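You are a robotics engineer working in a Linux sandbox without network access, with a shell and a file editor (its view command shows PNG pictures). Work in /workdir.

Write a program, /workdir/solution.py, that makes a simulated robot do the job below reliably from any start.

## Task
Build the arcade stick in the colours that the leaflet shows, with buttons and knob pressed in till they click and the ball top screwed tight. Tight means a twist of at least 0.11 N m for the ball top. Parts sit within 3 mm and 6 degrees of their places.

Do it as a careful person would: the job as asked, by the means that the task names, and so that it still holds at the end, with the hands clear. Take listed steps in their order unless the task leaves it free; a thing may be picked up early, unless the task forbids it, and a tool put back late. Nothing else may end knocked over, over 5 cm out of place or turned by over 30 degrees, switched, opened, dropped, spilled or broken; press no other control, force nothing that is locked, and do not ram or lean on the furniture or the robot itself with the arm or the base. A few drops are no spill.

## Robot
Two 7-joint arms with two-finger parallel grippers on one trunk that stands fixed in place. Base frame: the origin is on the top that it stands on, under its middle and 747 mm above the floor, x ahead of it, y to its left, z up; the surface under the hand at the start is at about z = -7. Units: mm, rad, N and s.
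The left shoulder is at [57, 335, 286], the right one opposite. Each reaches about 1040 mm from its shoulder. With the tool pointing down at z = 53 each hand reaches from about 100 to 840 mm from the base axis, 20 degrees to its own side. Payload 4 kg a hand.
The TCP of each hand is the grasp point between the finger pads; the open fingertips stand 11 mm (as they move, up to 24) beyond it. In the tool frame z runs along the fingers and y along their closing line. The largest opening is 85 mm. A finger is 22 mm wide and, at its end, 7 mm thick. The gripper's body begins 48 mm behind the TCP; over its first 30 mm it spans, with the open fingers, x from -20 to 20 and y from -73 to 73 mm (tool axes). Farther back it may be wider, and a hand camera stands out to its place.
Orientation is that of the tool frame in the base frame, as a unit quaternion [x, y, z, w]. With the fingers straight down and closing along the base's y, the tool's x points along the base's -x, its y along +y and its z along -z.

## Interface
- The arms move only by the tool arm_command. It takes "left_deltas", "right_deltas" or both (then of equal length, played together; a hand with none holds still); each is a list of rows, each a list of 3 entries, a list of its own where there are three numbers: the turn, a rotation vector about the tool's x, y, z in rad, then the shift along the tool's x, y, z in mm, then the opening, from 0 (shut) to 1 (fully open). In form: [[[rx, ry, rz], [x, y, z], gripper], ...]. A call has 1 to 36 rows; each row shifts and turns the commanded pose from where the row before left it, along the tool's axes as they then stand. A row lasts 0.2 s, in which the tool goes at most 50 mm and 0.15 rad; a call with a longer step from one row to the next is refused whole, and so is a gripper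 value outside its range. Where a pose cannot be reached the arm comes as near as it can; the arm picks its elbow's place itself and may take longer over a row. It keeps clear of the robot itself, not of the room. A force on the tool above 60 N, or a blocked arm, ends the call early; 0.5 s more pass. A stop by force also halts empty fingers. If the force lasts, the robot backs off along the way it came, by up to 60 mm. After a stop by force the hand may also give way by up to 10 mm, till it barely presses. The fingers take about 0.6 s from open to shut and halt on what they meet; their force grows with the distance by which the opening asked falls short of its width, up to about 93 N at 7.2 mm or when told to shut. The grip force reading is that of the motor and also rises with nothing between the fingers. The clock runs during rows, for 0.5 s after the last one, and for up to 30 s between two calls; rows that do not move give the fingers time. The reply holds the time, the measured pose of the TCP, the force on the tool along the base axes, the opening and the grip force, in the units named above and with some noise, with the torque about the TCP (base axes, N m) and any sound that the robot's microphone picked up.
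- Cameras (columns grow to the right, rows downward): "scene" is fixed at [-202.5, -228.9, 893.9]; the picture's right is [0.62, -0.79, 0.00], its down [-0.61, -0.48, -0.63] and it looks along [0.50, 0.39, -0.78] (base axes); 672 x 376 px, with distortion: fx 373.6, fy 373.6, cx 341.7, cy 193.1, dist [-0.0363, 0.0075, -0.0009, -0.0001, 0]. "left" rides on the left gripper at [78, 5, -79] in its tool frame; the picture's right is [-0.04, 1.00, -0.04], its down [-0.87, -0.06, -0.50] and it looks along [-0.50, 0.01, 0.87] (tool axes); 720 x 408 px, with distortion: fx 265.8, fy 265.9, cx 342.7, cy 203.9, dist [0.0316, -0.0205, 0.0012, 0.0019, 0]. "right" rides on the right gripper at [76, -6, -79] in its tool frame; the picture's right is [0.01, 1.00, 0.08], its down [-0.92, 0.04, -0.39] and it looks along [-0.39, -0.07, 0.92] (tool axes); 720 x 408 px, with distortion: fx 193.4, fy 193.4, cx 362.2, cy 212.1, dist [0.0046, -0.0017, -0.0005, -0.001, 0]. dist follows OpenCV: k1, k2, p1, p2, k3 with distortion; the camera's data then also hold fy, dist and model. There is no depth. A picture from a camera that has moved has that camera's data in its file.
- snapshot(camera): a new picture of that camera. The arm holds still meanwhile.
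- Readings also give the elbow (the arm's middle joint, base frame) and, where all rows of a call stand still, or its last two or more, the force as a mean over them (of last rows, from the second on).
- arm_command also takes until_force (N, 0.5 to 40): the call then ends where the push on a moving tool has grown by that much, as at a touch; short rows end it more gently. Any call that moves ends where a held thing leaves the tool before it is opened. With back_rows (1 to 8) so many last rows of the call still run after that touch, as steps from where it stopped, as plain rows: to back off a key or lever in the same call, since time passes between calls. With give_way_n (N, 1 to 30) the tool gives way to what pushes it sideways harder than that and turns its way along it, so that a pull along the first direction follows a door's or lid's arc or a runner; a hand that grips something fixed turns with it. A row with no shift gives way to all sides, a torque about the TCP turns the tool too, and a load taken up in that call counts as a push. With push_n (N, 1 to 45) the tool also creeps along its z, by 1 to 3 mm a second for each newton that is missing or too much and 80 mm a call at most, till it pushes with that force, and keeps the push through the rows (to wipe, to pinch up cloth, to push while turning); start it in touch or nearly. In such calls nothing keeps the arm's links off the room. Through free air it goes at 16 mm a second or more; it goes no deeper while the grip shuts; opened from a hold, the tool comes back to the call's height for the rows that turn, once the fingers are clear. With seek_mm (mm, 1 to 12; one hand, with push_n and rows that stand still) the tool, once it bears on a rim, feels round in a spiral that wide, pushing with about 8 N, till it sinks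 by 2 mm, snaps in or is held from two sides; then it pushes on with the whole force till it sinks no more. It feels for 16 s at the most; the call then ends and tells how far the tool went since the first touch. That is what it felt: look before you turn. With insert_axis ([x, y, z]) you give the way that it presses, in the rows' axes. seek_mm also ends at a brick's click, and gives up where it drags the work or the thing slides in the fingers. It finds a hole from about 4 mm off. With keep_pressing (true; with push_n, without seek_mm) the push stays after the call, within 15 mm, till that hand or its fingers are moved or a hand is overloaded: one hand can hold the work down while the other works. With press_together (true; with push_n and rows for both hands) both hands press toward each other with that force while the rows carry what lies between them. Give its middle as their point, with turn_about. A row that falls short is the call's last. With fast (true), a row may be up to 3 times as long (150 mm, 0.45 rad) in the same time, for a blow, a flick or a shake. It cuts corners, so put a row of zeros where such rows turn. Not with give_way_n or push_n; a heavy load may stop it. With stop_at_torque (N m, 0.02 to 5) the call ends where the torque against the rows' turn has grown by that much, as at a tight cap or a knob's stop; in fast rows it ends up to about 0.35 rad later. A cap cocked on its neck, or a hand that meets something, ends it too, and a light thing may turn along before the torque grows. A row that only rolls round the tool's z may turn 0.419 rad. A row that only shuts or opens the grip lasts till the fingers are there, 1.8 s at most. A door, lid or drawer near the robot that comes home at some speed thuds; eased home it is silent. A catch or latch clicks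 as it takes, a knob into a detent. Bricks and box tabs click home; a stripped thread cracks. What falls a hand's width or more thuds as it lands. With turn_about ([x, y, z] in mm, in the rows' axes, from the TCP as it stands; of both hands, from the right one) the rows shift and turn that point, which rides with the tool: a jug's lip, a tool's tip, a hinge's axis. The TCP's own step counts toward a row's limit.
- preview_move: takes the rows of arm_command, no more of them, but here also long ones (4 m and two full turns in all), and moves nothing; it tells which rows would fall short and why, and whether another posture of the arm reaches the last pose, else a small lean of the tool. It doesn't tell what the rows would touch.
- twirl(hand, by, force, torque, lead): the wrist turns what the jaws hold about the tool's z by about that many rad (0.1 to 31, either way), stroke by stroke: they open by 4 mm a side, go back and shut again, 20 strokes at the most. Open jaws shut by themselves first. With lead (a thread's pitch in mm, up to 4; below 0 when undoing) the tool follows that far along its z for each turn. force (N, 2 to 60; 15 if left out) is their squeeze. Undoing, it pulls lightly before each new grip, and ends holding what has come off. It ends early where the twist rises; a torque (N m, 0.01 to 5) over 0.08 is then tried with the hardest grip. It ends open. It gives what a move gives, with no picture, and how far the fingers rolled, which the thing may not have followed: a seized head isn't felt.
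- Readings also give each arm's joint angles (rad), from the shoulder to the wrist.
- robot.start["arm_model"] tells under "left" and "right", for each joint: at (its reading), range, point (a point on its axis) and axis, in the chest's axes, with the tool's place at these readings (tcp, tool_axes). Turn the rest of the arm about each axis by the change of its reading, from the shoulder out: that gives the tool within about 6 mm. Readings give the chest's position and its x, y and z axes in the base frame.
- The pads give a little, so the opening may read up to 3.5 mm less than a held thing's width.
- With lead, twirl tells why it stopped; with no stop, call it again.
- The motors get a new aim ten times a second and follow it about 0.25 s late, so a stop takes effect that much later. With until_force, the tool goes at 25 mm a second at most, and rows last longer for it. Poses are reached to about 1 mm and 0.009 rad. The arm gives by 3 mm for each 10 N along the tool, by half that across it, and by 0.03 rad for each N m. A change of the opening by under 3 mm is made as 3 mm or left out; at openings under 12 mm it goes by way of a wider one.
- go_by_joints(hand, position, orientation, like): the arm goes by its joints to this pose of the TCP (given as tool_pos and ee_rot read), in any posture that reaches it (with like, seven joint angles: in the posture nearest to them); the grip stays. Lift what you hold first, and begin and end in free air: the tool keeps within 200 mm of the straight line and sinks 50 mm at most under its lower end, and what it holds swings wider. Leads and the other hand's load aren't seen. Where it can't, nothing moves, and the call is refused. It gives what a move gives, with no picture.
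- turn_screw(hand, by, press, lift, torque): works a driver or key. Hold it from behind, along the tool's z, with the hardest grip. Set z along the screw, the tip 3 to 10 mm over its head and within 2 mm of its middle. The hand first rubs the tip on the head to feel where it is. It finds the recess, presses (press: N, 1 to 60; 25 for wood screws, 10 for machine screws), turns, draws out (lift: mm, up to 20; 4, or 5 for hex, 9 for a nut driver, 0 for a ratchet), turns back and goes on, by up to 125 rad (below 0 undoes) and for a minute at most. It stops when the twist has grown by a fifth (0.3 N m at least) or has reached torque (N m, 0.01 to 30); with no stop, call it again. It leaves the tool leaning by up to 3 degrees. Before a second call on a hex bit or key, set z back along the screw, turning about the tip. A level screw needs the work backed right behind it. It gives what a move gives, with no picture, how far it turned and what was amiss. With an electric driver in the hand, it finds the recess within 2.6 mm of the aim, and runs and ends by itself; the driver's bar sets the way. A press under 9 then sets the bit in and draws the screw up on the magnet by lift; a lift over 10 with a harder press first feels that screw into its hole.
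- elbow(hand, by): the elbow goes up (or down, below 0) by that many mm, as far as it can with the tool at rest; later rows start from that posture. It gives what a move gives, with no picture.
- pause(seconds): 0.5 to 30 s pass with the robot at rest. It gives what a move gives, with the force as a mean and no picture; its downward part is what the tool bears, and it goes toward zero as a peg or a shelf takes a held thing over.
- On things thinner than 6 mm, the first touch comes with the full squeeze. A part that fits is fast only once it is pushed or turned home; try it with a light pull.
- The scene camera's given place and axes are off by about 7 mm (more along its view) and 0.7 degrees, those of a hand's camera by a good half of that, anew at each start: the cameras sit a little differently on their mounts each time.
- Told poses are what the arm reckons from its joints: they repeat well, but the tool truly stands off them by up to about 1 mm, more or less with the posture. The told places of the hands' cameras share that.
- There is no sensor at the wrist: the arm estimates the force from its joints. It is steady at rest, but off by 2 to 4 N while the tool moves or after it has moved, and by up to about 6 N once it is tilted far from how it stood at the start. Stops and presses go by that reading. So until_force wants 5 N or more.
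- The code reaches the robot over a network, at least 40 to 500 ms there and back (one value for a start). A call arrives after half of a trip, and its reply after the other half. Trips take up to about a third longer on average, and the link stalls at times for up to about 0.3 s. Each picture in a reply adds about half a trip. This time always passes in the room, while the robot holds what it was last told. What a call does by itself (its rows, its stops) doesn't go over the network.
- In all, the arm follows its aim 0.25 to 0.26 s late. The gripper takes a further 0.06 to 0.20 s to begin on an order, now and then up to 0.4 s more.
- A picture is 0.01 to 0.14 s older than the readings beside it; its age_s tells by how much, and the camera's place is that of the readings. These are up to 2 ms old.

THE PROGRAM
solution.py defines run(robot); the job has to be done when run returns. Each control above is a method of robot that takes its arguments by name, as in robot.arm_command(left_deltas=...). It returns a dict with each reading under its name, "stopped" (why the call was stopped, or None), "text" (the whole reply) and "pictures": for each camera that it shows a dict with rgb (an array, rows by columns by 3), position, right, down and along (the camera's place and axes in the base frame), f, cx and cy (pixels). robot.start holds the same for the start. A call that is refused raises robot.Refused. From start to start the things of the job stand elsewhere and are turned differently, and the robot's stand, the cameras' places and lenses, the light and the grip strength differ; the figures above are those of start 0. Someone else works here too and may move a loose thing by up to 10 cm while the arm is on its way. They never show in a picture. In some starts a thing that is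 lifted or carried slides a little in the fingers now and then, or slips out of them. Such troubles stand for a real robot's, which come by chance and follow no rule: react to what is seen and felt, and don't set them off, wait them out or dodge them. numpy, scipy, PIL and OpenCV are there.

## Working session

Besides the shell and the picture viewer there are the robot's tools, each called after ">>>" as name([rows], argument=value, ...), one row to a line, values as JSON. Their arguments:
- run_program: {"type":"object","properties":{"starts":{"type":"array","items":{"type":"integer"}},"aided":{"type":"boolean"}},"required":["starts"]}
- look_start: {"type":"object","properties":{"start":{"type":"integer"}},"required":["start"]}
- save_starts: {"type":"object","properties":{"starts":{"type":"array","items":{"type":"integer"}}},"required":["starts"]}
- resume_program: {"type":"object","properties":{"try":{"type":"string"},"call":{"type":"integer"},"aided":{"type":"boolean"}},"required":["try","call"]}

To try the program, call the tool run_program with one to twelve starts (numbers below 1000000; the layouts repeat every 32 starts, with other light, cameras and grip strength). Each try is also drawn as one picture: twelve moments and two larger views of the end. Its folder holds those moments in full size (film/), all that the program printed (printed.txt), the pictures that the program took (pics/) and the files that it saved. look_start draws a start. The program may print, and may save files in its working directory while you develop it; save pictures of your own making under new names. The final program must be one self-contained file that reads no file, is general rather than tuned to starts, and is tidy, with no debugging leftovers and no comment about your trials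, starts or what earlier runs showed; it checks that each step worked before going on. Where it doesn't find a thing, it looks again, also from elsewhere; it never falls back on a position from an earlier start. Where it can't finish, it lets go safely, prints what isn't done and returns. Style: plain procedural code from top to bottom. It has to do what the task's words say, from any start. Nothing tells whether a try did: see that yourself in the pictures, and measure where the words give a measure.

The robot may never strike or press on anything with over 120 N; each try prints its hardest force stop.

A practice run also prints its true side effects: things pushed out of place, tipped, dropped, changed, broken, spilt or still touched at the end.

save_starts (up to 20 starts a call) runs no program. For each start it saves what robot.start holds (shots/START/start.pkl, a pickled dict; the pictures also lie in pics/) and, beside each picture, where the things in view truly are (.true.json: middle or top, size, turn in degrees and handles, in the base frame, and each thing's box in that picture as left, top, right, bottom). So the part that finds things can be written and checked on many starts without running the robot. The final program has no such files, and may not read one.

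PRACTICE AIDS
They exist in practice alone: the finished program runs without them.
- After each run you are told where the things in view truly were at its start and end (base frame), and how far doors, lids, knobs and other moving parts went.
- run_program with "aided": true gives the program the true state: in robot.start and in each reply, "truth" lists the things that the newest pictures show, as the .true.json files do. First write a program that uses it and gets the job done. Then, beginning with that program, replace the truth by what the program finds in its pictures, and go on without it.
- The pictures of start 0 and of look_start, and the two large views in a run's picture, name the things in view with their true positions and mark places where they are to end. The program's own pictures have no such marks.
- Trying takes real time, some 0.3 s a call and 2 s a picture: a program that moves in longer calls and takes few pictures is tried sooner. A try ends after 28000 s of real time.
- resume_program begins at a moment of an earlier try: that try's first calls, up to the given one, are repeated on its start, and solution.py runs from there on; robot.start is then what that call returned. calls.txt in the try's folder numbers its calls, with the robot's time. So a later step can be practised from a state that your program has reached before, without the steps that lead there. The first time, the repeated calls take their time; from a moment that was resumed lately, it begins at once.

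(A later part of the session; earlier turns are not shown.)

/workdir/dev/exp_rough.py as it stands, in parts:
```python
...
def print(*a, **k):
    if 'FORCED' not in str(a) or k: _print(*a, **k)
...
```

>>> run_program(starts=[398,401,406,407,408,409,410,411,412,413,414,415])

```text
start 398: the program ran to its end; ended at 1122 s after 445 calls; force stops 0; side effects: none; picture: runs/036_start398/film.png
truly, at the start (base frame, mm): arcade stick case middle [227.0, -21.0, 43.0], turned 170.0 degrees; shaft sleeve middle [462.0, -343.0, 12.0], turned 1.0 degrees; dust washer middle [323.0, -250.0, 19.0], turned 91.0 degrees; large red button middle [420.0, 302.0, 12.0], turned 99.0 degrees; large yellow button middle [381.0, 413.0, 12.0], turned 98.0 degrees; large green button middle [287.0, 286.0, 12.0], turned 65.0 degrees; large blue button middle [214.0, 279.0, 12.0], turned 109.0 degrees; large green button middle [307.0, 158.0, 12.0], turned 141.0 degrees; large yellow button middle [408.0, 202.0, 12.0], turned -102.0 degrees; large red button middle [407.0, 144.0, 12.0], turned 173.0 degrees; small orange button middle [104.0, -197.0, 10.0], turned 10.0 degrees; small black button middle [392.0, -317.0, 10.0], turned 107.0 degrees; small black button middle [125.0, -255.0, 10.0], turned -61.0 degrees; small black button middle [425.0, 88.0, 10.0], turned 47.0 degrees; small black button middle [433.0, -86.0, 10.0], turned -144.0 degrees; small orange button middle [234.0, -286.0, 10.0], turned -59.0 degrees
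truly, at the end (base frame, mm): arcade stick case middle [228.0, -21.0, 43.0], turned 170.0 degrees; shaft sleeve middle [321.0, -19.0, 62.0], turned -110.0 degrees; dust washer middle [321.0, -19.0, 49.0], turned -19.0 degrees; large red button middle [128.0, 26.0, 42.0], turned 131.0 degrees; large yellow button middle [163.0, 13.0, 42.0], turned -25.0 degrees; large green button middle [199.0, 7.0, 42.0], turned 0.0 degrees; large blue button middle [238.0, 14.0, 42.0], turned -70.0 degrees; large blue button middle [121.0, -13.0, 42.0], turned 74.0 degrees; large green button middle [156.0, -25.0, 42.0], turned 167.0 degrees; large yellow button middle [192.0, -31.0, 42.0], turned 163.0 degrees; large red button middle [231.0, -24.0, 42.0], turned 92.0 degrees; small orange button middle [105.0, -68.0, 43.0], turned -54.0 degrees; small black button middle [174.0, -80.0, 43.0], turned -169.0 degrees; small black button middle [139.0, -74.0, 43.0], turned -111.0 degrees; small black button middle [242.0, -93.0, 43.0], turned -74.0 degrees; small black button middle [208.0, -86.0, 43.0], turned 179.0 degrees
The stick is built.

start 401: the program ran to its end; ended at 1625 s after 580 calls; force stops 0; side effects: none; picture: runs/036_start401/film.png
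truly, at the start (base frame, mm): arcade stick case middle [280.0, 255.0, 37.0], turned -83.0 degrees; shaft sleeve middle [353.0, -110.0, 8.0], turned -113.0 degrees; dust washer middle [285.0, -11.0, 14.0], turned 95.0 degrees; large red button middle [407.0, 590.0, 8.0], turned 17.0 degrees; large yellow button middle [76.0, 36.0, 8.0], turned 105.0 degrees; large green button middle [510.0, -132.0, 8.0], turned 165.0 degrees; large blue button middle [96.0, 694.0, 8.0], turned -57.0 degrees; large blue button middle [353.0, 95.0, 8.0], turned -116.0 degrees; large green button middle [48.0, 489.0, 8.0], turned 66.0 degrees; large yellow button middle [380.0, 486.0, 8.0], turned -59.0 degrees; large red button middle [254.0, 511.0, 8.0], turned -97.0 degrees; small orange button middle [157.0, 115.0, 6.0], turned -29.0 degrees; small black button middle [211.0, 598.0, 6.0], turned -122.0 degrees; small black button middle [291.0, 430.0, 6.0], turned -7.0 degrees; small black button middle [250.0, 421.0, 6.0], turned -98.0 degrees; small black button middle [133.0, 219.0, 6.0], turned 22.0 degrees
truly, at the end (base frame, mm): arcade stick case middle [281.0, 254.0, 37.0], turned -84.0 degrees; shaft sleeve middle [256.0, 337.0, 54.0], turned -172.0 degrees; large red button middle [264.0, 153.0, 36.0], turned 55.0 degrees; large yellow button middle [266.0, 187.0, 36.0], turned 9.0 degrees; large green button middle [263.0, 221.0, 36.0], turned -156.0 degrees; large blue button middle [247.0, 254.0, 36.0], turned -110.0 degrees; large blue button middle [300.0, 156.0, 36.0], turned -107.0 degrees; large green button middle [302.0, 191.0, 36.0], turned -106.0 degrees; large yellow button middle [299.0, 225.0, 36.0], turned 40.0 degrees; large red button middle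 [282.0, 258.0, 36.0], turned -160.0 degrees; small orange button middle [354.0, 156.0, 37.0], turned 25.0 degrees; small black button middle [341.0, 285.0, 37.0], turned 177.0 degrees; small black button middle [351.0, 188.0, 37.0], turned -167.0 degrees; small black button middle [348.0, 221.0, 37.0], turned -89.0 degrees; small black button middle [344.0, 253.0, 37.0], turned -18.0 degrees; small orange button middle [338.0, 318.0, 37.0], turned -93.0 degrees
black small button for hole 2: the part did not come up
The stick is built.

start 406: the program ran to its end; ended at 1056 s after 447 calls; force stops 0; side effects: none; picture: runs/036_start406/film.png
truly, at the start (base frame, mm): arcade stick case middle [374.0, -71.0, 38.0], turned -92.0 degrees; shaft sleeve middle [279.0, -368.0, 9.0], turned 156.0 degrees; dust washer middle [371.0, -405.0, 15.0], turned -90.0 degrees; large red button middle [167.0, -10.0, 8.0], turned 171.0 degrees; large yellow button middle [300.0, -324.0, 8.0], turned -167.0 degrees; large green button middle [245.0, 55.0, 8.0], turned 137.0 degrees; large blue button middle [344.0, 304.0, 8.0], turned 109.0 degrees; large blue button middle [371.0, 121.0, 8.0], turned -150.0 degrees; large green button middle [200.0, -345.0, 8.0], turned 25.0 degrees; large yellow button middle [417.0, 209.0, 8.0], turned -63.0 degrees; large red button middle [549.0, 266.0, 8.0], turned -129.0 degrees; small orange button middle [271.0, 328.0, 7.0], turned 99.0 degrees; small black button middle [80.0, 216.0, 7.0], turned 162.0 degrees; small black button middle [174.0, -279.0, 7.0], turned 146.0 degrees; small black button middle [392.0, -238.0, 7.0], turned 22.0 degrees; small black button middle [304.0, 218.0, 7.0], turned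 -72.0 degrees
truly, at the end (base frame, mm): arcade stick case middle [373.0, -72.0, 38.0], turned -92.0 degrees; shaft sleeve middle [359.0, 14.0, 56.0], turned 156.0 degrees; dust washer middle [358.0, 15.0, 43.0], turned -134.0 degrees; large red button middle [375.0, -69.0, 36.0], turned -141.0 degrees; large yellow button middle [349.0, -137.0, 36.0], turned -118.0 degrees; large green button middle [386.0, -138.0, 36.0], turned -101.0 degrees; large blue button middle [338.0, -67.0, 36.0], turned 97.0 degrees; large blue button middle [379.0, -173.0, 36.0], turned -57.0 degrees; large green button middle [350.0, -102.0, 36.0], turned -168.0 degrees; large yellow button middle [387.0, -104.0, 36.0], turned -105.0 degrees; large red button middle [342.0, -172.0, 36.0], turned -179.0 degrees; small orange button middle [433.0, -180.0, 38.0], turned 116.0 degrees; small black button middle [434.0, -147.0, 38.0], turned -76.0 degrees; small black button middle [435.0, -115.0, 38.0], turned -136.0 degrees; small black button middle [437.0, -49.0, 38.0], turned 9.0 degrees; small black button middle [436.0, -82.0, 38.0], turned -145.0 degrees
The stick is built.

start 407: the program ran to its end; ended at 1289 s after 471 calls; force stops 0; side effects: none; picture: runs/036_start407/film.png
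truly, at the start (base frame, mm): arcade stick case middle [364.0, 14.0, 40.0], turned -92.0 degrees; shaft sleeve middle [121.0, -38.0, 9.0], turned -67.0 degrees; dust washer middle [336.0, -286.0, 15.0], turned -92.0 degrees; large red button middle [69.0, 64.0, 8.0], turned -102.0 degrees; large yellow button middle [231.0, 319.0, 8.0], turned 105.0 degrees; large green button middle [116.0, -239.0, 8.0], turned 45.0 degrees; large blue button middle [137.0, 37.0, 8.0], turned -83.0 degrees; large blue button middle [515.0, -387.0, 8.0], turned 57.0 degrees; large green button middle [475.0, 345.0, 8.0], turned 73.0 degrees; large yellow button middle [461.0, 234.0, 8.0], turned -12.0 degrees; large red button middle [369.0, 233.0, 8.0], turned 26.0 degrees; small orange button middle [117.0, -175.0, 7.0], turned -74.0 degrees; small black button middle [349.0, 335.0, 7.0], turned -19.0 degrees; small black button middle [192.0, -208.0, 7.0], turned -39.0 degrees; small black button middle [359.0, 446.0, 7.0], turned -123.0 degrees; small black button middle [255.0, -302.0, 7.0], turned -87.0 degrees
truly, at the end (base frame, mm): arcade stick case middle [365.0, 22.0, 40.0], turned -93.0 degrees; shaft sleeve middle [351.0, 115.0, 59.0], turned -127.0 degrees; dust washer middle [350.0, 115.0, 45.0], turned -166.0 degrees; large red button middle [331.0, -83.0, 38.0], turned -72.0 degrees; large yellow button middle [380.0, -12.0, 38.0], turned -2.0 degrees; large green button middle [341.0, -10.0, 38.0], turned -13.0 degrees; large blue button middle [370.0, -85.0, 38.0], turned -8.0 degrees; large blue button middle [328.0, 28.0, 38.0], turned 100.0 degrees; large green button middle [378.0, -49.0, 38.0], turned 103.0 degrees; large yellow button middle [339.0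, -47.0, 38.0], turned -73.0 degrees; large red button middle [367.0, 26.0, 38.0], turned -34.0 degrees; small orange button middle [436.0, 81.0, 40.0], turned 153.0 degrees; small black button middle [430.0, -59.0, 40.0], turned 55.0 degrees; small black button middle [434.0, 46.0, 40.0], turned -62.0 degrees; small black button middle [431.0, -24.0, 40.0], turned 99.0 degrees; small black button middle [433.0, 11.0, 40.0], turned -116.0 degrees
black small button for hole 2: the fingers did not close on the part
The stick is built.

start 408: the program ran to its end; ended at 1240 s after 487 calls; force stops 0; side effects: none; picture: runs/036_start408/film.png
truly, at the start (base frame, mm): arcade stick case middle [363.0, -77.0, 42.0], turned -177.0 degrees; shaft sleeve middle [576.0, -416.0, 10.0], turned 99.0 degrees; dust washer middle [383.0, -383.0, 17.0], turned 66.0 degrees; large yellow button middle [289.0, -447.0, 9.0], turned 143.0 degrees; large blue button middle [442.0, 151.0, 9.0], turned 178.0 degrees; large green button middle [240.0, 280.0, 9.0], turned -80.0 degrees; large red button middle [96.0, 68.0, 9.0], turned -135.0 degrees; large red button middle [461.0, -381.0, 9.0], turned 125.0 degrees; large green button middle [141.0, 188.0, 9.0], turned -105.0 degrees; large blue button middle [185.0, -413.0, 9.0], turned -118.0 degrees; large yellow button middle [115.0, -23.0, 9.0], turned 70.0 degrees; small orange button middle [133.0, -173.0, 8.0], turned -121.0 degrees; small black button middle [514.0, 150.0, 8.0], turned 136.0 degrees; small black button middle [300.0, 314.0, 8.0], turned 1.0 degrees; small black button middle [398.0, -222.0, 8.0], turned -45.0 degrees; small black button middle [274.0, -251.0, 8.0], turned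 171.0 degrees
truly, at the end (base frame, mm): arcade stick case middle [360.0, -76.0, 42.0], turned -177.0 degrees; shaft sleeve middle [454.0, -53.0, 62.0], turned -16.0 degrees; dust washer middle [454.0, -53.0, 48.0], turned -103.0 degrees; large yellow button middle [365.0, -78.0, 41.0], turned 82.0 degrees; large blue button middle [327.0, -95.0, 41.0], turned 102.0 degrees; large green button middle [289.0, -96.0, 41.0], turned -159.0 degrees; large red button middle [363.0, -38.0, 41.0], turned 73.0 degrees; large red button middle [250.0, -92.0, 41.0], turned 137.0 degrees; large green button middle [325.0, -54.0, 41.0], turned -93.0 degrees; large blue button middle [287.0, -56.0, 41.0], turned 32.0 degrees; large yellow button middle [248.0, -52.0, 41.0], turned 22.0 degrees; small orange button middle [428.0, -144.0, 42.0], turned 115.0 degrees; small black button middle [319.0, -149.0, 42.0], turned 31.0 degrees; small black button middle [283.0, -151.0, 42.0], turned -106.0 degrees; small black button middle [355.0, -147.0, 42.0], turned -121.0 degrees; small black button middle [392.0, -145.0, 42.0], turned 106.0 degrees
black small button for hole 5: the fingers did not close on the part
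The stick is built.

start 409: the program ran to its end; ended at 1250 s after 476 calls; force stops 0; side effects: none; picture: runs/036_start409/film.png
truly, at the start (base frame, mm): arcade stick case middle [397.0, 302.0, 40.0], turned 178.0 degrees; shaft sleeve middle [290.0, -60.0, 17.0], turned -79.0 degrees; dust washer middle [334.0, -6.0, 16.0], turned 41.0 degrees; large red button middle [407.0, 592.0, 9.0], turned -126.0 degrees; large yellow button middle [618.0, 488.0, 9.0], turned 89.0 degrees; large green button middle [565.0, 612.0, 9.0], turned -142.0 degrees; large blue button middle [522.0, 507.0, 9.0], turned -78.0 degrees; large blue button middle [868.0, 374.0, 9.0], turned -133.0 degrees; large green button middle [749.0, 360.0, 9.0], turned -98.0 degrees; large yellow button middle [704.0, 513.0, 9.0], turned 104.0 degrees; large red button middle [651.0, 238.0, 9.0], turned 23.0 degrees; small orange button middle [308.0, 75.0, 8.0], turned 12.0 degrees; small black button middle [549.0, 126.0, 8.0], turned -56.0 degrees; small black button middle [61.0, 165.0, 8.0], turned -156.0 degrees; small black button middle [446.0, 16.0, 8.0], turned 112.0 degrees; small black button middle [192.0, -60.0, 8.0], turned 102.0 degrees
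truly, at the end (base frame, mm): arcade stick case middle [396.0, 302.0, 40.0], turned 177.0 degrees; shaft sleeve middle [486.0, 315.0, 58.0], turned -166.0 degrees; dust washer middle [486.0, 315.0, 45.0], turned -61.0 degrees; large red button middle [399.0, 299.0, 38.0], turned 40.0 degrees; large yellow button middle [363.0, 287.0, 38.0], turned 123.0 degrees; large green button middle [327.0, 289.0, 38.0], turned 176.0 degrees; large blue button middle [291.0, 297.0, 38.0], turned -103.0 degrees; large blue button middle [401.0, 337.0, 38.0], turned 154.0 degrees; large green button middle [365.0, 325.0, 38.0], turned -100.0 degrees; large yellow button middle [329.0, 327.0, 38.0], turned 98.0 degrees; large red button middle [293.0, 335.0, 38.0], turned -64.0 degrees; small orange button middle [453.0, 233.0, 40.0], turned 179.0 degrees; small black button middle [351.0, 237.0, 40.0], turned -151.0 degrees; small black button middle [317.0, 239.0, 40.0], turned -4.0 degrees; small black button middle [385.0, 236.0, 40.0], turned 39.0 degrees; small black button middle [419.0, 234.0, 40.0], turned -16.0 degrees
The stick is built.

start 410: the program ran to its end; ended at 1106 s after 445 calls; force stops 0; side effects: none; picture: runs/036_start410/film.png
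truly, at the start (base frame, mm): arcade stick case middle [309.0, 157.0, 41.0], turned -83.0 degrees; shaft sleeve middle [400.0, -40.0, 12.0], turned 137.0 degrees; dust washer middle [471.0, -28.0, 18.0], turned 101.0 degrees; large red button middle [152.0, 293.0, 12.0], turned 7.0 degrees; large yellow button middle [450.0, 207.0, 12.0], turned -83.0 degrees; large green button middle [202.0, 449.0, 12.0], turned 112.0 degrees; large blue button middle [109.0, 230.0, 12.0], turned -45.0 degrees; large blue button middle [252.0, 577.0, 12.0], turned 157.0 degrees; large green button middle [166.0, 64.0, 12.0], turned 65.0 degrees; large yellow button middle [425.0, 393.0, 12.0], turned -150.0 degrees; large red button middle [33.0, 486.0, 12.0], turned 57.0 degrees; small orange button middle [135.0, -212.0, 10.0], turned -87.0 degrees; small black button middle [286.0, -106.0, 10.0], turned -94.0 degrees; small black button middle [167.0, -150.0, 10.0], turned -165.0 degrees; small black button middle [495.0, -190.0, 10.0], turned -67.0 degrees; small black button middle [471.0, 146.0, 10.0], turned -24.0 degrees
truly, at the end (base frame, mm): arcade stick case middle [309.0, 157.0, 41.0], turned -83.0 degrees; shaft sleeve middle [281.0, 242.0, 59.0], turned 71.0 degrees; dust washer middle [281.0, 242.0, 47.0], turned -25.0 degrees; large red button middle [294.0, 53.0, 40.0], turned 53.0 degrees; large yellow button middle [295.0, 89.0, 40.0], turned 121.0 degrees; large green button middle [291.0, 124.0, 40.0], turned 62.0 degrees; large blue button middle [274.0, 157.0, 40.0], turned -3.0 degrees; large blue button middle [331.0, 58.0, 40.0], turned 178.0 degrees; large green button middle [332.0, 93.0, 40.0], turned -137.0 degrees; large yellow button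 middle [328.0, 128.0, 40.0], turned 113.0 degrees; large red button middle [310.0, 161.0, 40.0], turned -85.0 degrees; small orange button middle [386.0, 59.0, 42.0], turned -33.0 degrees; small black button middle [370.0, 191.0, 42.0], turned -101.0 degrees; small black button middle [374.0, 158.0, 42.0], turned -169.0 degrees; small black button middle [378.0, 125.0, 42.0], turned -103.0 degrees; small black button middle [382.0, 92.0, 42.0], turned -137.0 degrees
red large button for hole 7: the fingers did not close on the part
The stick is built.

start 411: the program ran to its end; ended at 1489 s after 570 calls; force stops 0; side effects: none; picture: runs/036_start411/film.png
truly, at the start (base frame, mm): arcade stick case middle [265.0, -146.0, 40.0], turned -89.0 degrees; shaft sleeve middle [405.0, -240.0, 10.0], turned -95.0 degrees; dust washer middle [353.0, -409.0, 16.0], turned 83.0 degrees; large red button middle [142.0, 90.0, 9.0], turned -36.0 degrees; large blue button middle [94.0, 229.0, 9.0], turned -112.0 degrees; large green button middle [317.0, 36.0, 9.0], turned 40.0 degrees; large yellow button middle [226.0, 212.0, 9.0], turned -78.0 degrees; large yellow button middle [120.0, 0.0, 9.0], turned 98.0 degrees; large green button middle [403.0, -144.0, 9.0], turned 158.0 degrees; large blue button middle [393.0, 39.0, 9.0], turned 168.0 degrees; large red button middle [259.0, 51.0, 9.0], turned 90.0 degrees; small orange button middle [408.0, -288.0, 8.0], turned -174.0 degrees; small black button middle [21.0, -254.0, 8.0], turned 132.0 degrees; small black button middle [49.0, -432.0, 8.0], turned 66.0 degrees; small black button middle [64.0, -91.0, 8.0], turned -56.0 degrees; small black button middle [527.0, -423.0, 8.0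], turned -37.0 degrees
truly, at the end (base frame, mm): arcade stick case middle [258.0, -144.0, 40.0], turned -96.0 degrees; shaft sleeve middle [250.0, -55.0, 58.0], turned 17.0 degrees; dust washer middle [251.0, -55.0, 45.0], turned 74.0 degrees; large red button middle [220.0, -243.0, 38.0], turned 179.0 degrees; large blue button middle [230.0, -208.0, 38.0], turned -2.0 degrees; large green button middle [233.0, -173.0, 38.0], turned -12.0 degrees; large yellow button middle [224.0, -137.0, 38.0], turned 151.0 degrees; large yellow button middle [257.0, -247.0, 38.0], turned 168.0 degrees; large green button middle [267.0, -212.0, 38.0], turned -91.0 degrees; large blue button middle [270.0, -177.0, 38.0], turned 149.0 degrees; large red button middle [261.0, -141.0, 38.0], turned 79.0 degrees; small orange button middle [312.0, -258.0, 40.0], turned -17.0 degrees; small black button middle [322.0, -158.0, 40.0], turned -71.0 degrees; small black button middle [315.0, -225.0, 40.0], turned 164.0 degrees; small black button middle [326.0, -125.0, 40.0], turned -81.0 degrees; small black button middle [319.0, -192.0, 40.0], turned 152.0 degrees
black sleeve: the part did not come up
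black sleeve: the left arm stopped on its way: stopped (left hand): the held thing left the tool; the commanded pose is now the measured one
The stick is built.

start 412: the program ran to its end; ended at 1340 s after 620 calls; force stops 0; side effects: none; picture: runs/036_start412/film.png
truly, at the start (base frame, mm): arcade stick case middle [325.0, 44.0, 46.0], turned -10.0 degrees; shaft sleeve middle [173.0, -128.0, 15.0], turned -149.0 degrees; dust washer middle [393.0, -183.0, 21.0], turned 75.0 degrees; large red button middle [249.0, 409.0, 14.0], turned -42.0 degrees; large blue button middle [455.0, 385.0, 14.0], turned -34.0 degrees; large green button middle [338.0, 185.0, 14.0], turned 71.0 degrees; large yellow button middle [52.0, -177.0, 14.0], turned -58.0 degrees; large yellow button middle [466.0, -281.0, 14.0], turned -163.0 degrees; large green button middle [325.0, 430.0, 14.0], turned -44.0 degrees; large blue button middle [397.0, 166.0, 14.0], turned -54.0 degrees; large red button middle [165.0, 285.0, 14.0], turned 161.0 degrees; small orange button middle [223.0, -140.0, 13.0], turned 117.0 degrees; small black button middle [449.0, -346.0, 13.0], turned 25.0 degrees; small black button middle [278.0, -166.0, 13.0], turned 63.0 degrees; small black button middle [253.0, 300.0, 13.0], turned -130.0 degrees; small black button middle [182.0, 195.0, 13.0], turned -50.0 degrees
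truly, at the end (base frame, mm): arcade stick case middle [325.0, 44.0, 46.0], turned -10.0 degrees; shaft sleeve middle [229.0, 42.0, 65.0], turned -77.0 degrees; dust washer middle [229.0, 42.0, 52.0], turned 131.0 degrees; large red button middle [321.0, 47.0, 45.0], turned -74.0 degrees; large blue button middle [391.0, 9.0, 45.0], turned 45.0 degrees; large green button middle [397.0, 48.0, 45.0], turned 155.0 degrees; large yellow button middle [314.0, 8.0, 45.0], turned -123.0 degrees; large yellow button middle [434.0, 36.0, 45.0], turned -65.0 degrees; large green button middle [354.0, 15.0, 45.0], turned -78.0 degrees; large blue button middle [360.0, 54.0, 45.0], turned -104.0 degrees; large red button middle [427.0, -3.0, 45.0], turned 115.0 degrees; small orange button middle [274.0, 123.0, 46.0], turned 97.0 degrees; small black button middle [344.0, 111.0, 46.0], turned 66.0 degrees; small black button middle [309.0, 117.0, 46.0], turned 114.0 degrees; small black button middle [379.0, 105.0, 46.0], turned 179.0 degrees; small black button middle [414.0, 99.0, 46.0], turned 169.0 degrees
The stick is built.

start 413: the program ran to its end; ended at 1096 s after 443 calls; force stops 0; side effects: none; picture: runs/036_start413/film.png
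truly, at the start (base frame, mm): arcade stick case middle [293.0, 70.0, 35.0], turned -91.0 degrees; dust washer middle [308.0, -179.0, 12.0], turned 84.0 degrees; large red button middle [296.0, 352.0, 5.0], turned -20.0 degrees; large yellow button middle [458.0, 275.0, 5.0], turned -35.0 degrees; large green button middle [312.0, 538.0, 5.0], turned -90.0 degrees; large blue button middle [149.0, 377.0, 5.0], turned -173.0 degrees; large green button middle [436.0, 115.0, 5.0], turned -43.0 degrees; large yellow button middle [353.0, 468.0, 5.0], turned -121.0 degrees; large red button middle [362.0, 339.0, 5.0], turned -69.0 degrees; small orange button middle [145.0, 93.0, 4.0], turned -134.0 degrees; small black button middle [44.0, -186.0, 4.0], turned -63.0 degrees; small black button middle [141.0, 27.0, 4.0], turned 151.0 degrees; small black button middle [185.0, -138.0, 4.0], turned -128.0 degrees; small black button middle [418.0, -230.0, 4.0], turned 18.0 degrees; small orange button middle [240.0, -126.0, 4.0], turned 81.0 degrees; volume knob middle [198.0, 262.0, 1.0], turned -132.0 degrees
truly, at the end (base frame, mm): arcade stick case middle [293.0, 66.0, 35.0], turned -92.0 degrees; shaft sleeve middle [279.0, 154.0, 53.0], turned 155.0 degrees; dust washer middle [279.0, 154.0, 41.0], turned 70.0 degrees; large red button middle [295.0, 70.0, 34.0], turned -108.0 degrees; large yellow button middle [307.0, 34.0, 34.0], turned -139.0 degrees; large green button middle [270.0, 36.0, 34.0], turned 137.0 degrees; large blue button middle [258.0, 71.0, 34.0], turned 157.0 degrees; large blue button middle [299.0, -36.0, 34.0], turned 24.0 degrees; large green button middle [306.0, -1.0, 34.0], turned -57.0 degrees; large yellow button middle [269.0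, 1.0, 34.0], turned -158.0 degrees; large red button middle [262.0, -34.0, 34.0], turned -127.0 degrees; small orange button middle [354.0, -44.0, 35.0], turned -76.0 degrees; small black button middle [355.0, -10.0, 35.0], turned -92.0 degrees; small black button middle [356.0, 23.0, 35.0], turned 63.0 degrees; small black button middle [359.0, 89.0, 35.0], turned -125.0 degrees; small black button middle [357.0, 56.0, 35.0], turned -28.0 degrees
The stick is built.

start 414: the program ran to its end; ended at 1173 s after 440 calls; force stops 0; side effects: none; picture: runs/036_start414/film.png
truly, at the start (base frame, mm): arcade stick case middle [295.0, -190.0, 39.0], turned -92.0 degrees; shaft sleeve middle [438.0, -361.0, 7.0], turned -113.0 degrees; dust washer middle [323.0, -474.0, 13.0], turned 85.0 degrees; large red button middle [79.0, -224.0, 6.0], turned 78.0 degrees; large blue button middle [119.0, 49.0, 6.0], turned 46.0 degrees; large green button middle [529.0, 69.0, 6.0], turned 52.0 degrees; large yellow button middle [357.0, 3.0, 6.0], turned -92.0 degrees; large yellow button middle [430.0, -12.0, 6.0], turned 172.0 degrees; large green button middle [249.0, 222.0, 6.0], turned 0.0 degrees; large blue button middle [122.0, 172.0, 6.0], turned -132.0 degrees; large red button middle [396.0, 79.0, 6.0], turned -107.0 degrees; small orange button middle [258.0, -451.0, 4.0], turned -13.0 degrees; small black button middle [144.0, -228.0, 4.0], turned 137.0 degrees; small black button middle [386.0, -451.0, 4.0], turned 77.0 degrees; small black button middle [169.0, -412.0, 4.0], turned -78.0 degrees; small orange button middle [487.0, -580.0, 4.0], turned -129.0 degrees
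truly, at the end (base frame, mm): arcade stick case middle [292.0, -191.0, 39.0], turned -92.0 degrees; shaft sleeve middle [277.0, -95.0, 58.0], turned -124.0 degrees; dust washer middle [277.0, -94.0, 44.0], turned 43.0 degrees; large red button middle [258.0, -300.0, 37.0], turned 54.0 degrees; large blue button middle [308.0, -225.0, 37.0], turned -42.0 degrees; large green button middle [306.0, -263.0, 37.0], turned 144.0 degrees; large yellow button middle [254.0, -185.0, 37.0], turned -28.0 degrees; large yellow button middle [299.0, -301.0, 37.0], turned -148.0 degrees; large green button middle [267.0, -224.0, 37.0], turned 34.0 degrees; large blue button middle [266.0, -262.0, 37.0], turned 50.0 degrees; large red button middle [295.0, -186.0, 37.0], turned -180.0 degrees; small orange button middle [365.0, -129.0, 39.0], turned -57.0 degrees; small black button middle [361.0, -237.0, 39.0], turned 4.0 degrees; small black button middle [362.0, -201.0, 39.0], turned -118.0 degrees; small black button middle [363.0, -165.0, 39.0], turned 5.0 degrees; small black button middle [360.0, -273.0, 39.0], turned -30.0 degrees
The stick is built.

start 415: the program ran to its end; ended at 1310 s after 501 calls; force stops 0; side effects: none; picture: runs/036_start415/film.png
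truly, at the start (base frame, mm): arcade stick case middle [290.0, -21.0, 41.0], turned -88.0 degrees; shaft sleeve middle [82.0, -180.0, 11.0], turned -37.0 degrees; dust washer middle [360.0, -310.0, 17.0], turned 100.0 degrees; large red button middle [250.0, 341.0, 11.0], turned 114.0 degrees; large green button middle [425.0, 91.0, 11.0], turned -91.0 degrees; large blue button middle [265.0, 233.0, 11.0], turned -165.0 degrees; large blue button middle [432.0, 390.0, 11.0], turned -132.0 degrees; large green button middle [151.0, 282.0, 11.0], turned 139.0 degrees; large yellow button middle [433.0, 323.0, 11.0], turned -47.0 degrees; large red button middle [123.0, 46.0, 11.0], turned -114.0 degrees; small orange button middle [260.0, -203.0, 9.0], turned -77.0 degrees; small black button middle [487.0, -407.0, 9.0], turned 146.0 degrees; small black button middle [111.0, -128.0, 9.0], turned -68.0 degrees; small black button middle [176.0, -418.0, 9.0], turned -124.0 degrees; small black button middle [432.0, -106.0, 9.0], turned 61.0 degrees; small orange button middle [281.0, -294.0, 9.0], turned -84.0 degrees
truly, at the end (base frame, mm): arcade stick case middle [290.0, -21.0, 41.0], turned -88.0 degrees; shaft sleeve middle [270.0, 66.0, 59.0], turned -144.0 degrees; dust washer middle [269.0, 66.0, 46.0], turned 114.0 degrees; large red button middle [266.0, -124.0, 39.0], turned 110.0 degrees; large yellow button middle [270.0, -89.0, 39.0], turned -8.0 degrees; large green button middle [307.0, -87.0, 39.0], turned 148.0 degrees; large blue button middle [254.0, -19.0, 39.0], turned 103.0 degrees; large blue button middle [303.0, -123.0, 39.0], turned -119.0 degrees; large green button middle [269.0, -54.0, 39.0], turned 169.0 degrees; large yellow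 button middle [306.0, -52.0, 39.0], turned -168.0 degrees; large red button middle [292.0, -17.0, 39.0], turned 170.0 degrees; small orange button middle [359.0, -126.0, 41.0], turned 83.0 degrees; small black button middle [356.0, -60.0, 41.0], turned -57.0 degrees; small black button middle [354.0, 7.0, 41.0], turned -53.0 degrees; small black button middle [357.0, -93.0, 41.0], turned -9.0 degrees; small black button middle [355.0, -26.0, 41.0], turned 133.0 degrees
The stick is built.
```

```bash
cd /workdir && cmp solution.py dev/final_035.py && echo same && cat dev/verify.py && python3 dev/verify.py 036; wc -l solution.py
```

```text
same
"""verify.py RUN: leaflet drawing next to last pictures of the case, for each try"""
exec(open('/workdir/dev/load.py').read())
def raw(d,f):
    p=json.load(open(f'{d}/pics/{f[:-4]}.json'));p['rgb']=cv2.imread(f'{d}/pics/{f}')[:,:,::-1]
    v=make_view(p,None,None);v['rgb']=p['rgb'].astype(np.float32);return v
rows=[]
for d in sorted(glob.glob(f'runs/{sys.argv[1]}*')):
    P=sorted((p for p in os.listdir(f'{d}/pics') if p.endswith('.png') and not p.startswith('000_')),key=lambda p:int(p.split('_')[0]))
    J=[json.load(open(f'{d}/pics/{p[:-4]}.json')) for p in P[:45]]
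    cand=sorted(range(len(J)),key=lambda i:-np.array(J[i]['down'])[2])[:1]
    cand=sorted(range(len(J)),key=lambda i:np.array(J[i]['down'])[2])[:3]
    fits=[(spot_leaflet(raw(d,P[i]),-5),i) for i in cand]
    fits=[f for f in fits if f[0][0] is not None]
    (lf,m),i=max(fits,key=lambda f:f[0][1]-length(np.array(J[f[1]]['position'])-f[0][0][:3])/2000)
    v=raw(d,P[i]);sp=grid(np.linspace(42,-42,150),np.linspace(-62,62,220))[...,::-1].reshape(-1,2)+DRAWING_MIDDLE
    ims=[label(sample(v['rgb'],project(v,on_leaflet(lf,sp)).reshape(150,220,2)),d[5:])]
    best=None
    for f in P[-3:]:
        v=raw(d,f);h,w=v['rgb'].shape[:2]
        ims.append(cv2.resize(v['rgb'][:int(h*.85),int(w*.12):int(w*.88)],(236,150),interpolation=cv2.INTER_AREA))
    rows.append(np.hstack(ims))
for k in range(0,len(rows),6): sheet(rows[k:k+6],1,'/workdir/dev/%s.png'%'abc'[k//6])
1871 solution.py
```

View /workdir/dev/a.png

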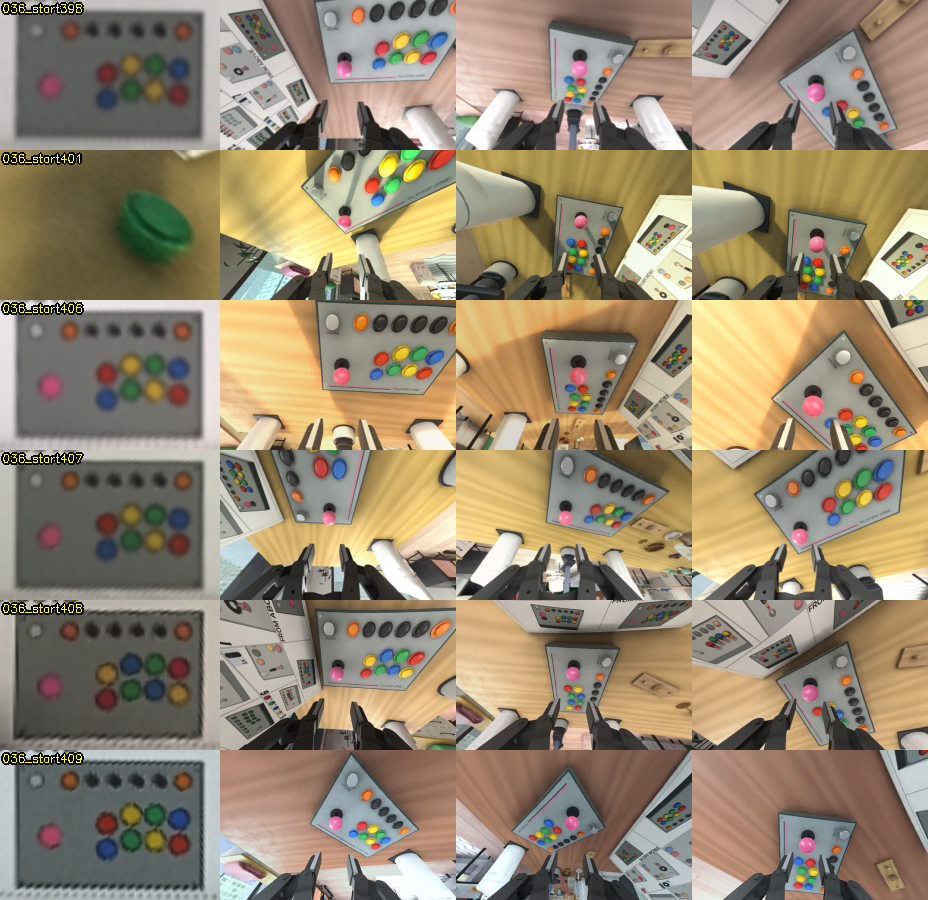

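View /workdir/dev/b.png

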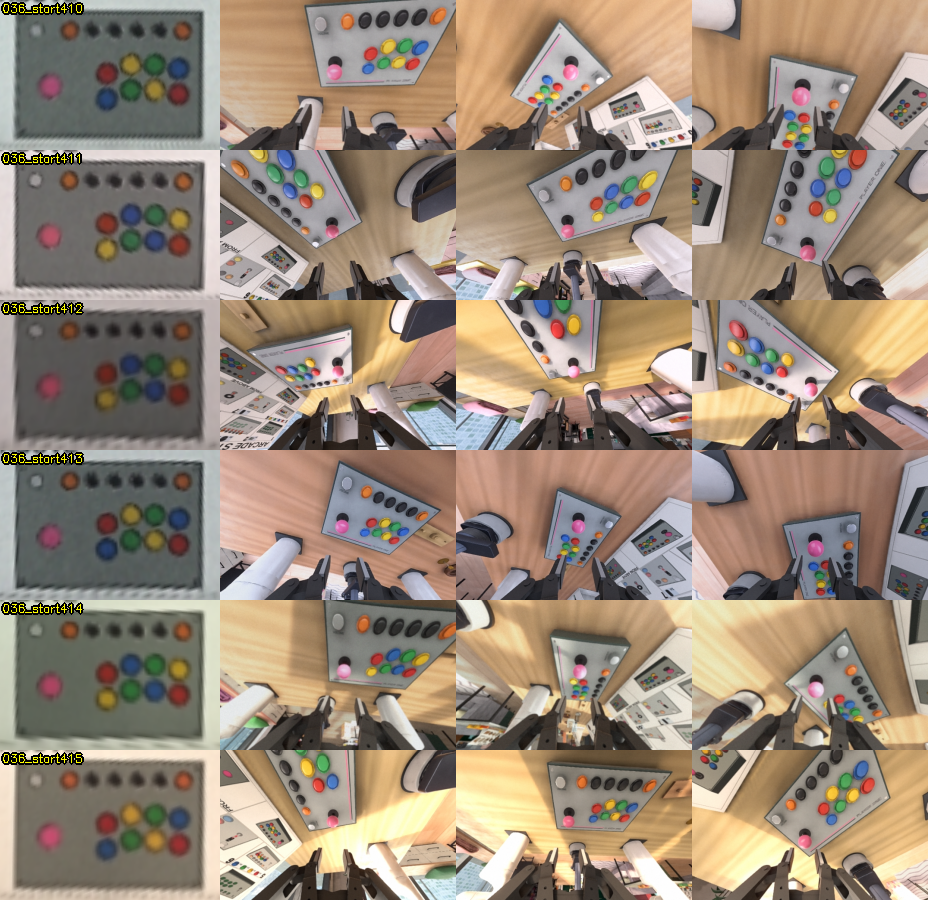

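```bash
cd /workdir && d=$(ls -d runs/036*401) && ls $d $d/film && cat $d/printed.txt && ls $d/pics | grep png | sort -n | tail -5 && python3 - <<'E'
import cv2,glob,os,numpy as np
d=glob.glob('/workdir/runs/036*401')[0]
P=sorted((p for p in os.listdir(d+'/pics') if p.endswith('.png')),key=lambda p:int(p.split('_')[0]))
ims=[cv2.imread(d+'/pics/'+p) for p in P[-4:]]
print(P[-4:],[i.shape for i in ims])
ims=[cv2.resize(i,(1008,571),interpolation=cv2.INTER_CUBIC) for i in ims]
cv2.imwrite('/workdir/dev/c.png',np.vstack([np.hstack(ims[:2]),np.hstack(ims[2:])]))
E
```

```text
runs/036_start401:
calls.txt
film
film.png
pics
printed.txt
solution.py

runs/036_start401/film:
00_0s.png
01_42s.png
02_91s.png
03_138s.png
04_226s.png
05_340s.png
06_486s.png
07_717s.png
08_982s.png
09_1148s.png
10_1346s.png
11_1625s.png
black small button for hole 2: the part did not come up
The stick is built.
592_right.png
598_right.png
604_right.png
606_right.png
608_right.png
['598_right.png', '604_right.png', '606_right.png', '608_right.png'] [(408, 720, 3), (408, 720, 3), (408, 720, 3), (408, 720, 3)]
```

View /workdir/dev/c.png

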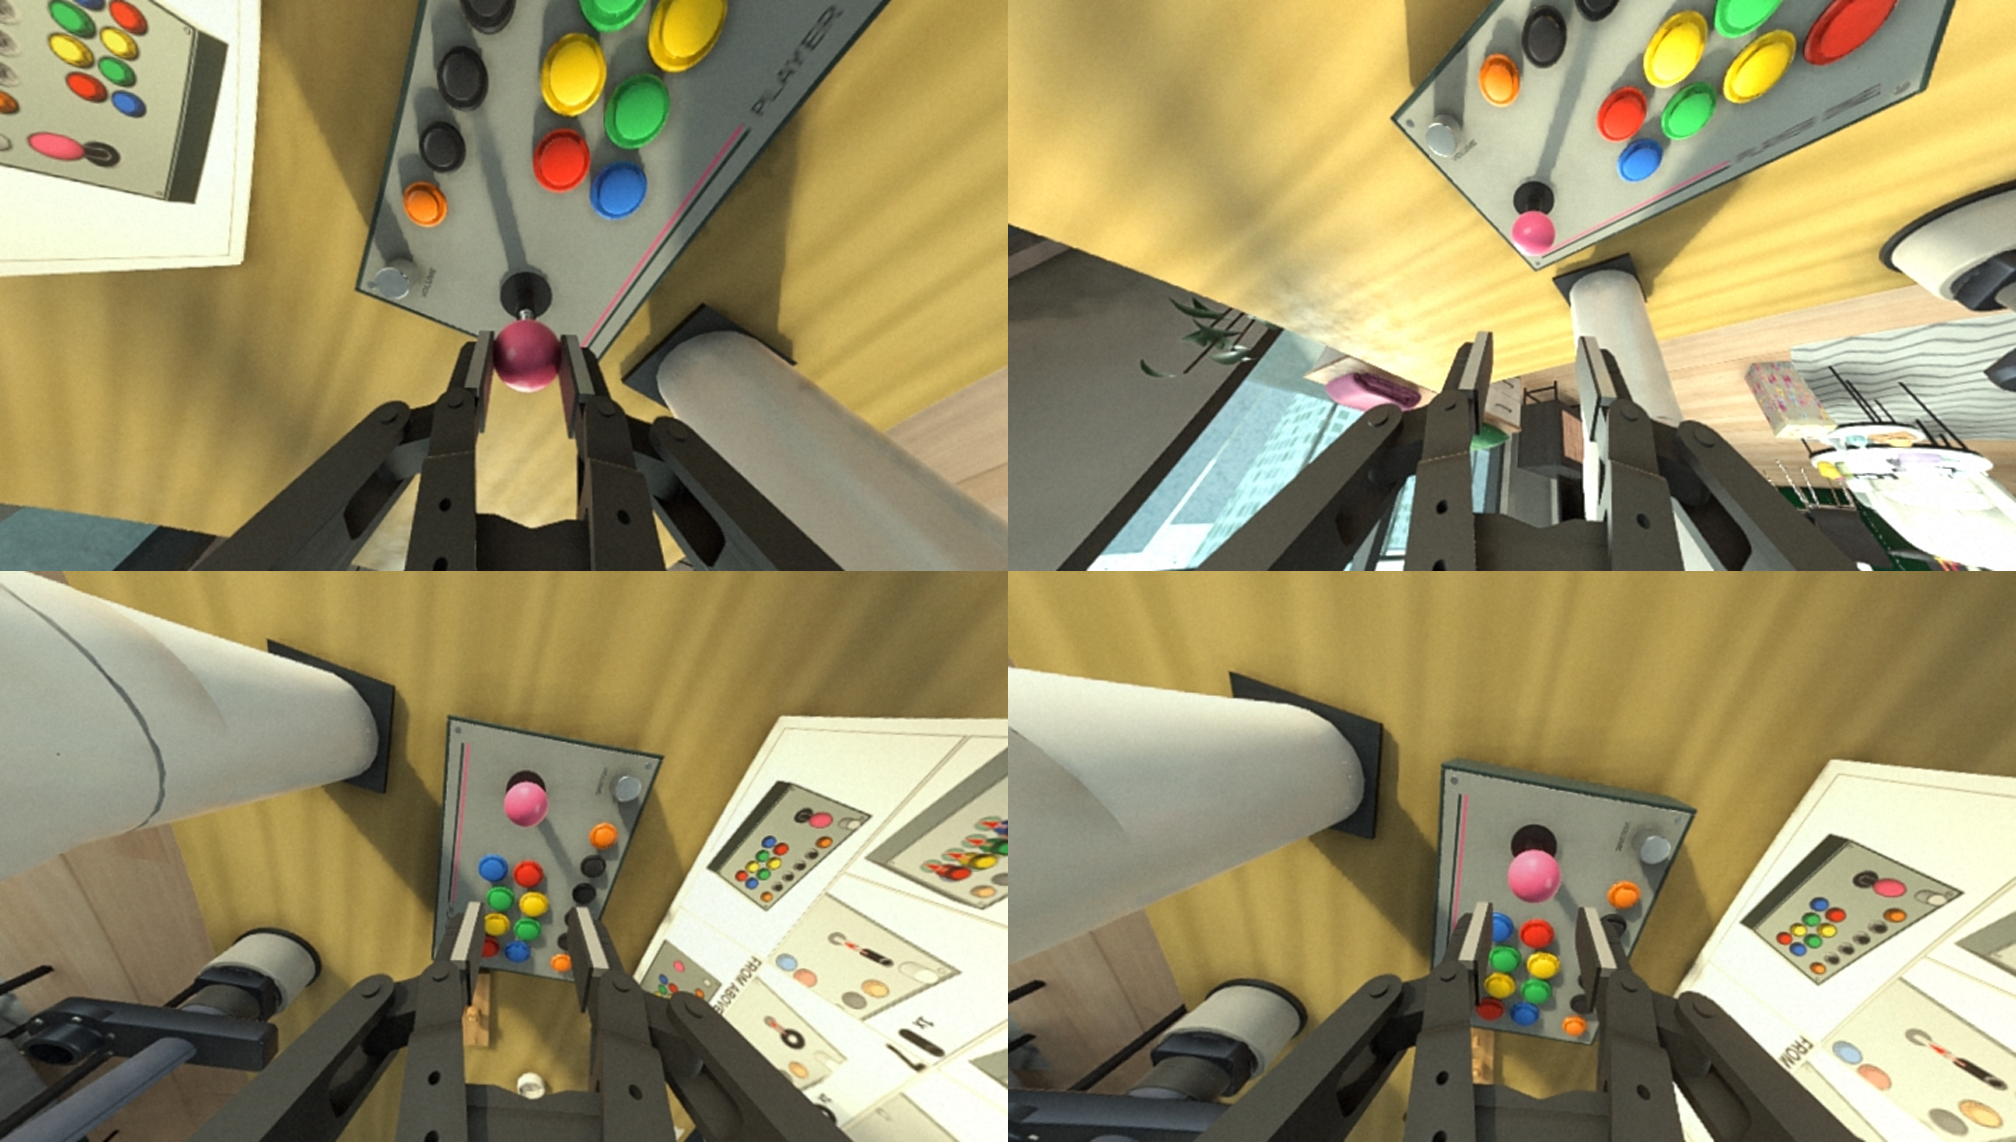

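```bash
cd /workdir && cmp solution.py runs/036_start415/solution.py && echo "same as tried"; python3 -m pyflakes solution.py; grep -nE "^import|^from" solution.py; echo ---; grep -nEi "open\(|imread|imwrite|pickle|truth|debug|np\.(load|save)|trial|start [0-9]|TODO|^class " solution.py; echo ---; grep -n "print(" solution.py; echo ---; for d in runs/036*; do echo "$d: $(tr '\n' '|' < $d/printed.txt)"; done; grep -nE "0\.35|TIGHT|TWIST" solution.py
```

```text
same as tried
6:import cv2
7:import numpy as np
8:from scipy.optimize import least_squares, linear_sum_assignment, minimize
9:from scipy.signal import fftconvolve
10:from scipy.spatial import ConvexHull
11:from scipy.spatial.transform import Rotation
---
80:class Setback(Exception):
---
1847:            print(f"{name_of(step)}: {setback}")
1863:        print("Stopped:", setback)
1869:        print("Stopped:", setback)
1871:    print("Not done: " + (", ".join(undone) or "everything") if undone or not job["steps"] else "The stick is built.")
---
runs/036_start398: The stick is built.|
runs/036_start401: black small button for hole 2: the part did not come up|The stick is built.|
runs/036_start406: The stick is built.|
runs/036_start407: black small button for hole 2: the fingers did not close on the part|The stick is built.|
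runs/036_start408: black small button for hole 5: the fingers did not close on the part|The stick is built.|
runs/036_start409: The stick is built.|
runs/036_start410: red large button for hole 7: the fingers did not close on the part|The stick is built.|
runs/036_start411: black sleeve: the part did not come up|black sleeve: the left arm stopped on its way: stopped (left hand): the held thing left the tool; the commanded pose is now the measured one|The stick is built.|
runs/036_start412: The stick is built.|
runs/036_start413: The stick is built.|
runs/036_start414: The stick is built.|
runs/036_start415: The stick is built.|
66:TIGHT_GRIPS = ((-7.0, 0.0), (7.0, 0.0), (0.0, 3.5))
69:PROOF_TWIST = 0.35
832:    for lean, bend in ((0.35, 1.5), (0.1, 1.7), (0.5, 0.9), (-0.45, 1.9)):
1444:    return part["axis"][Z] < -0.35
1709:    views = [view for turn in (-0.9, 0.9) for view in look_near(job, middle_of(seated(job, step)), 200, turn, -0.35)]
1725:    while len(twists) < 12 and min(twists[-2:]) < PROOF_TWIST:
1728:    return min(twists[-2:]) >= PROOF_TWIST
1798:    grips = (PLAIN_GRIP, *TIGHT_GRIPS, CORNER_GRIP)
1800:              or try_ways(job, ways_to_transfer(job, step, parts, TIGHT_GRIPS)))
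python3.13: No module named pyflakes
```

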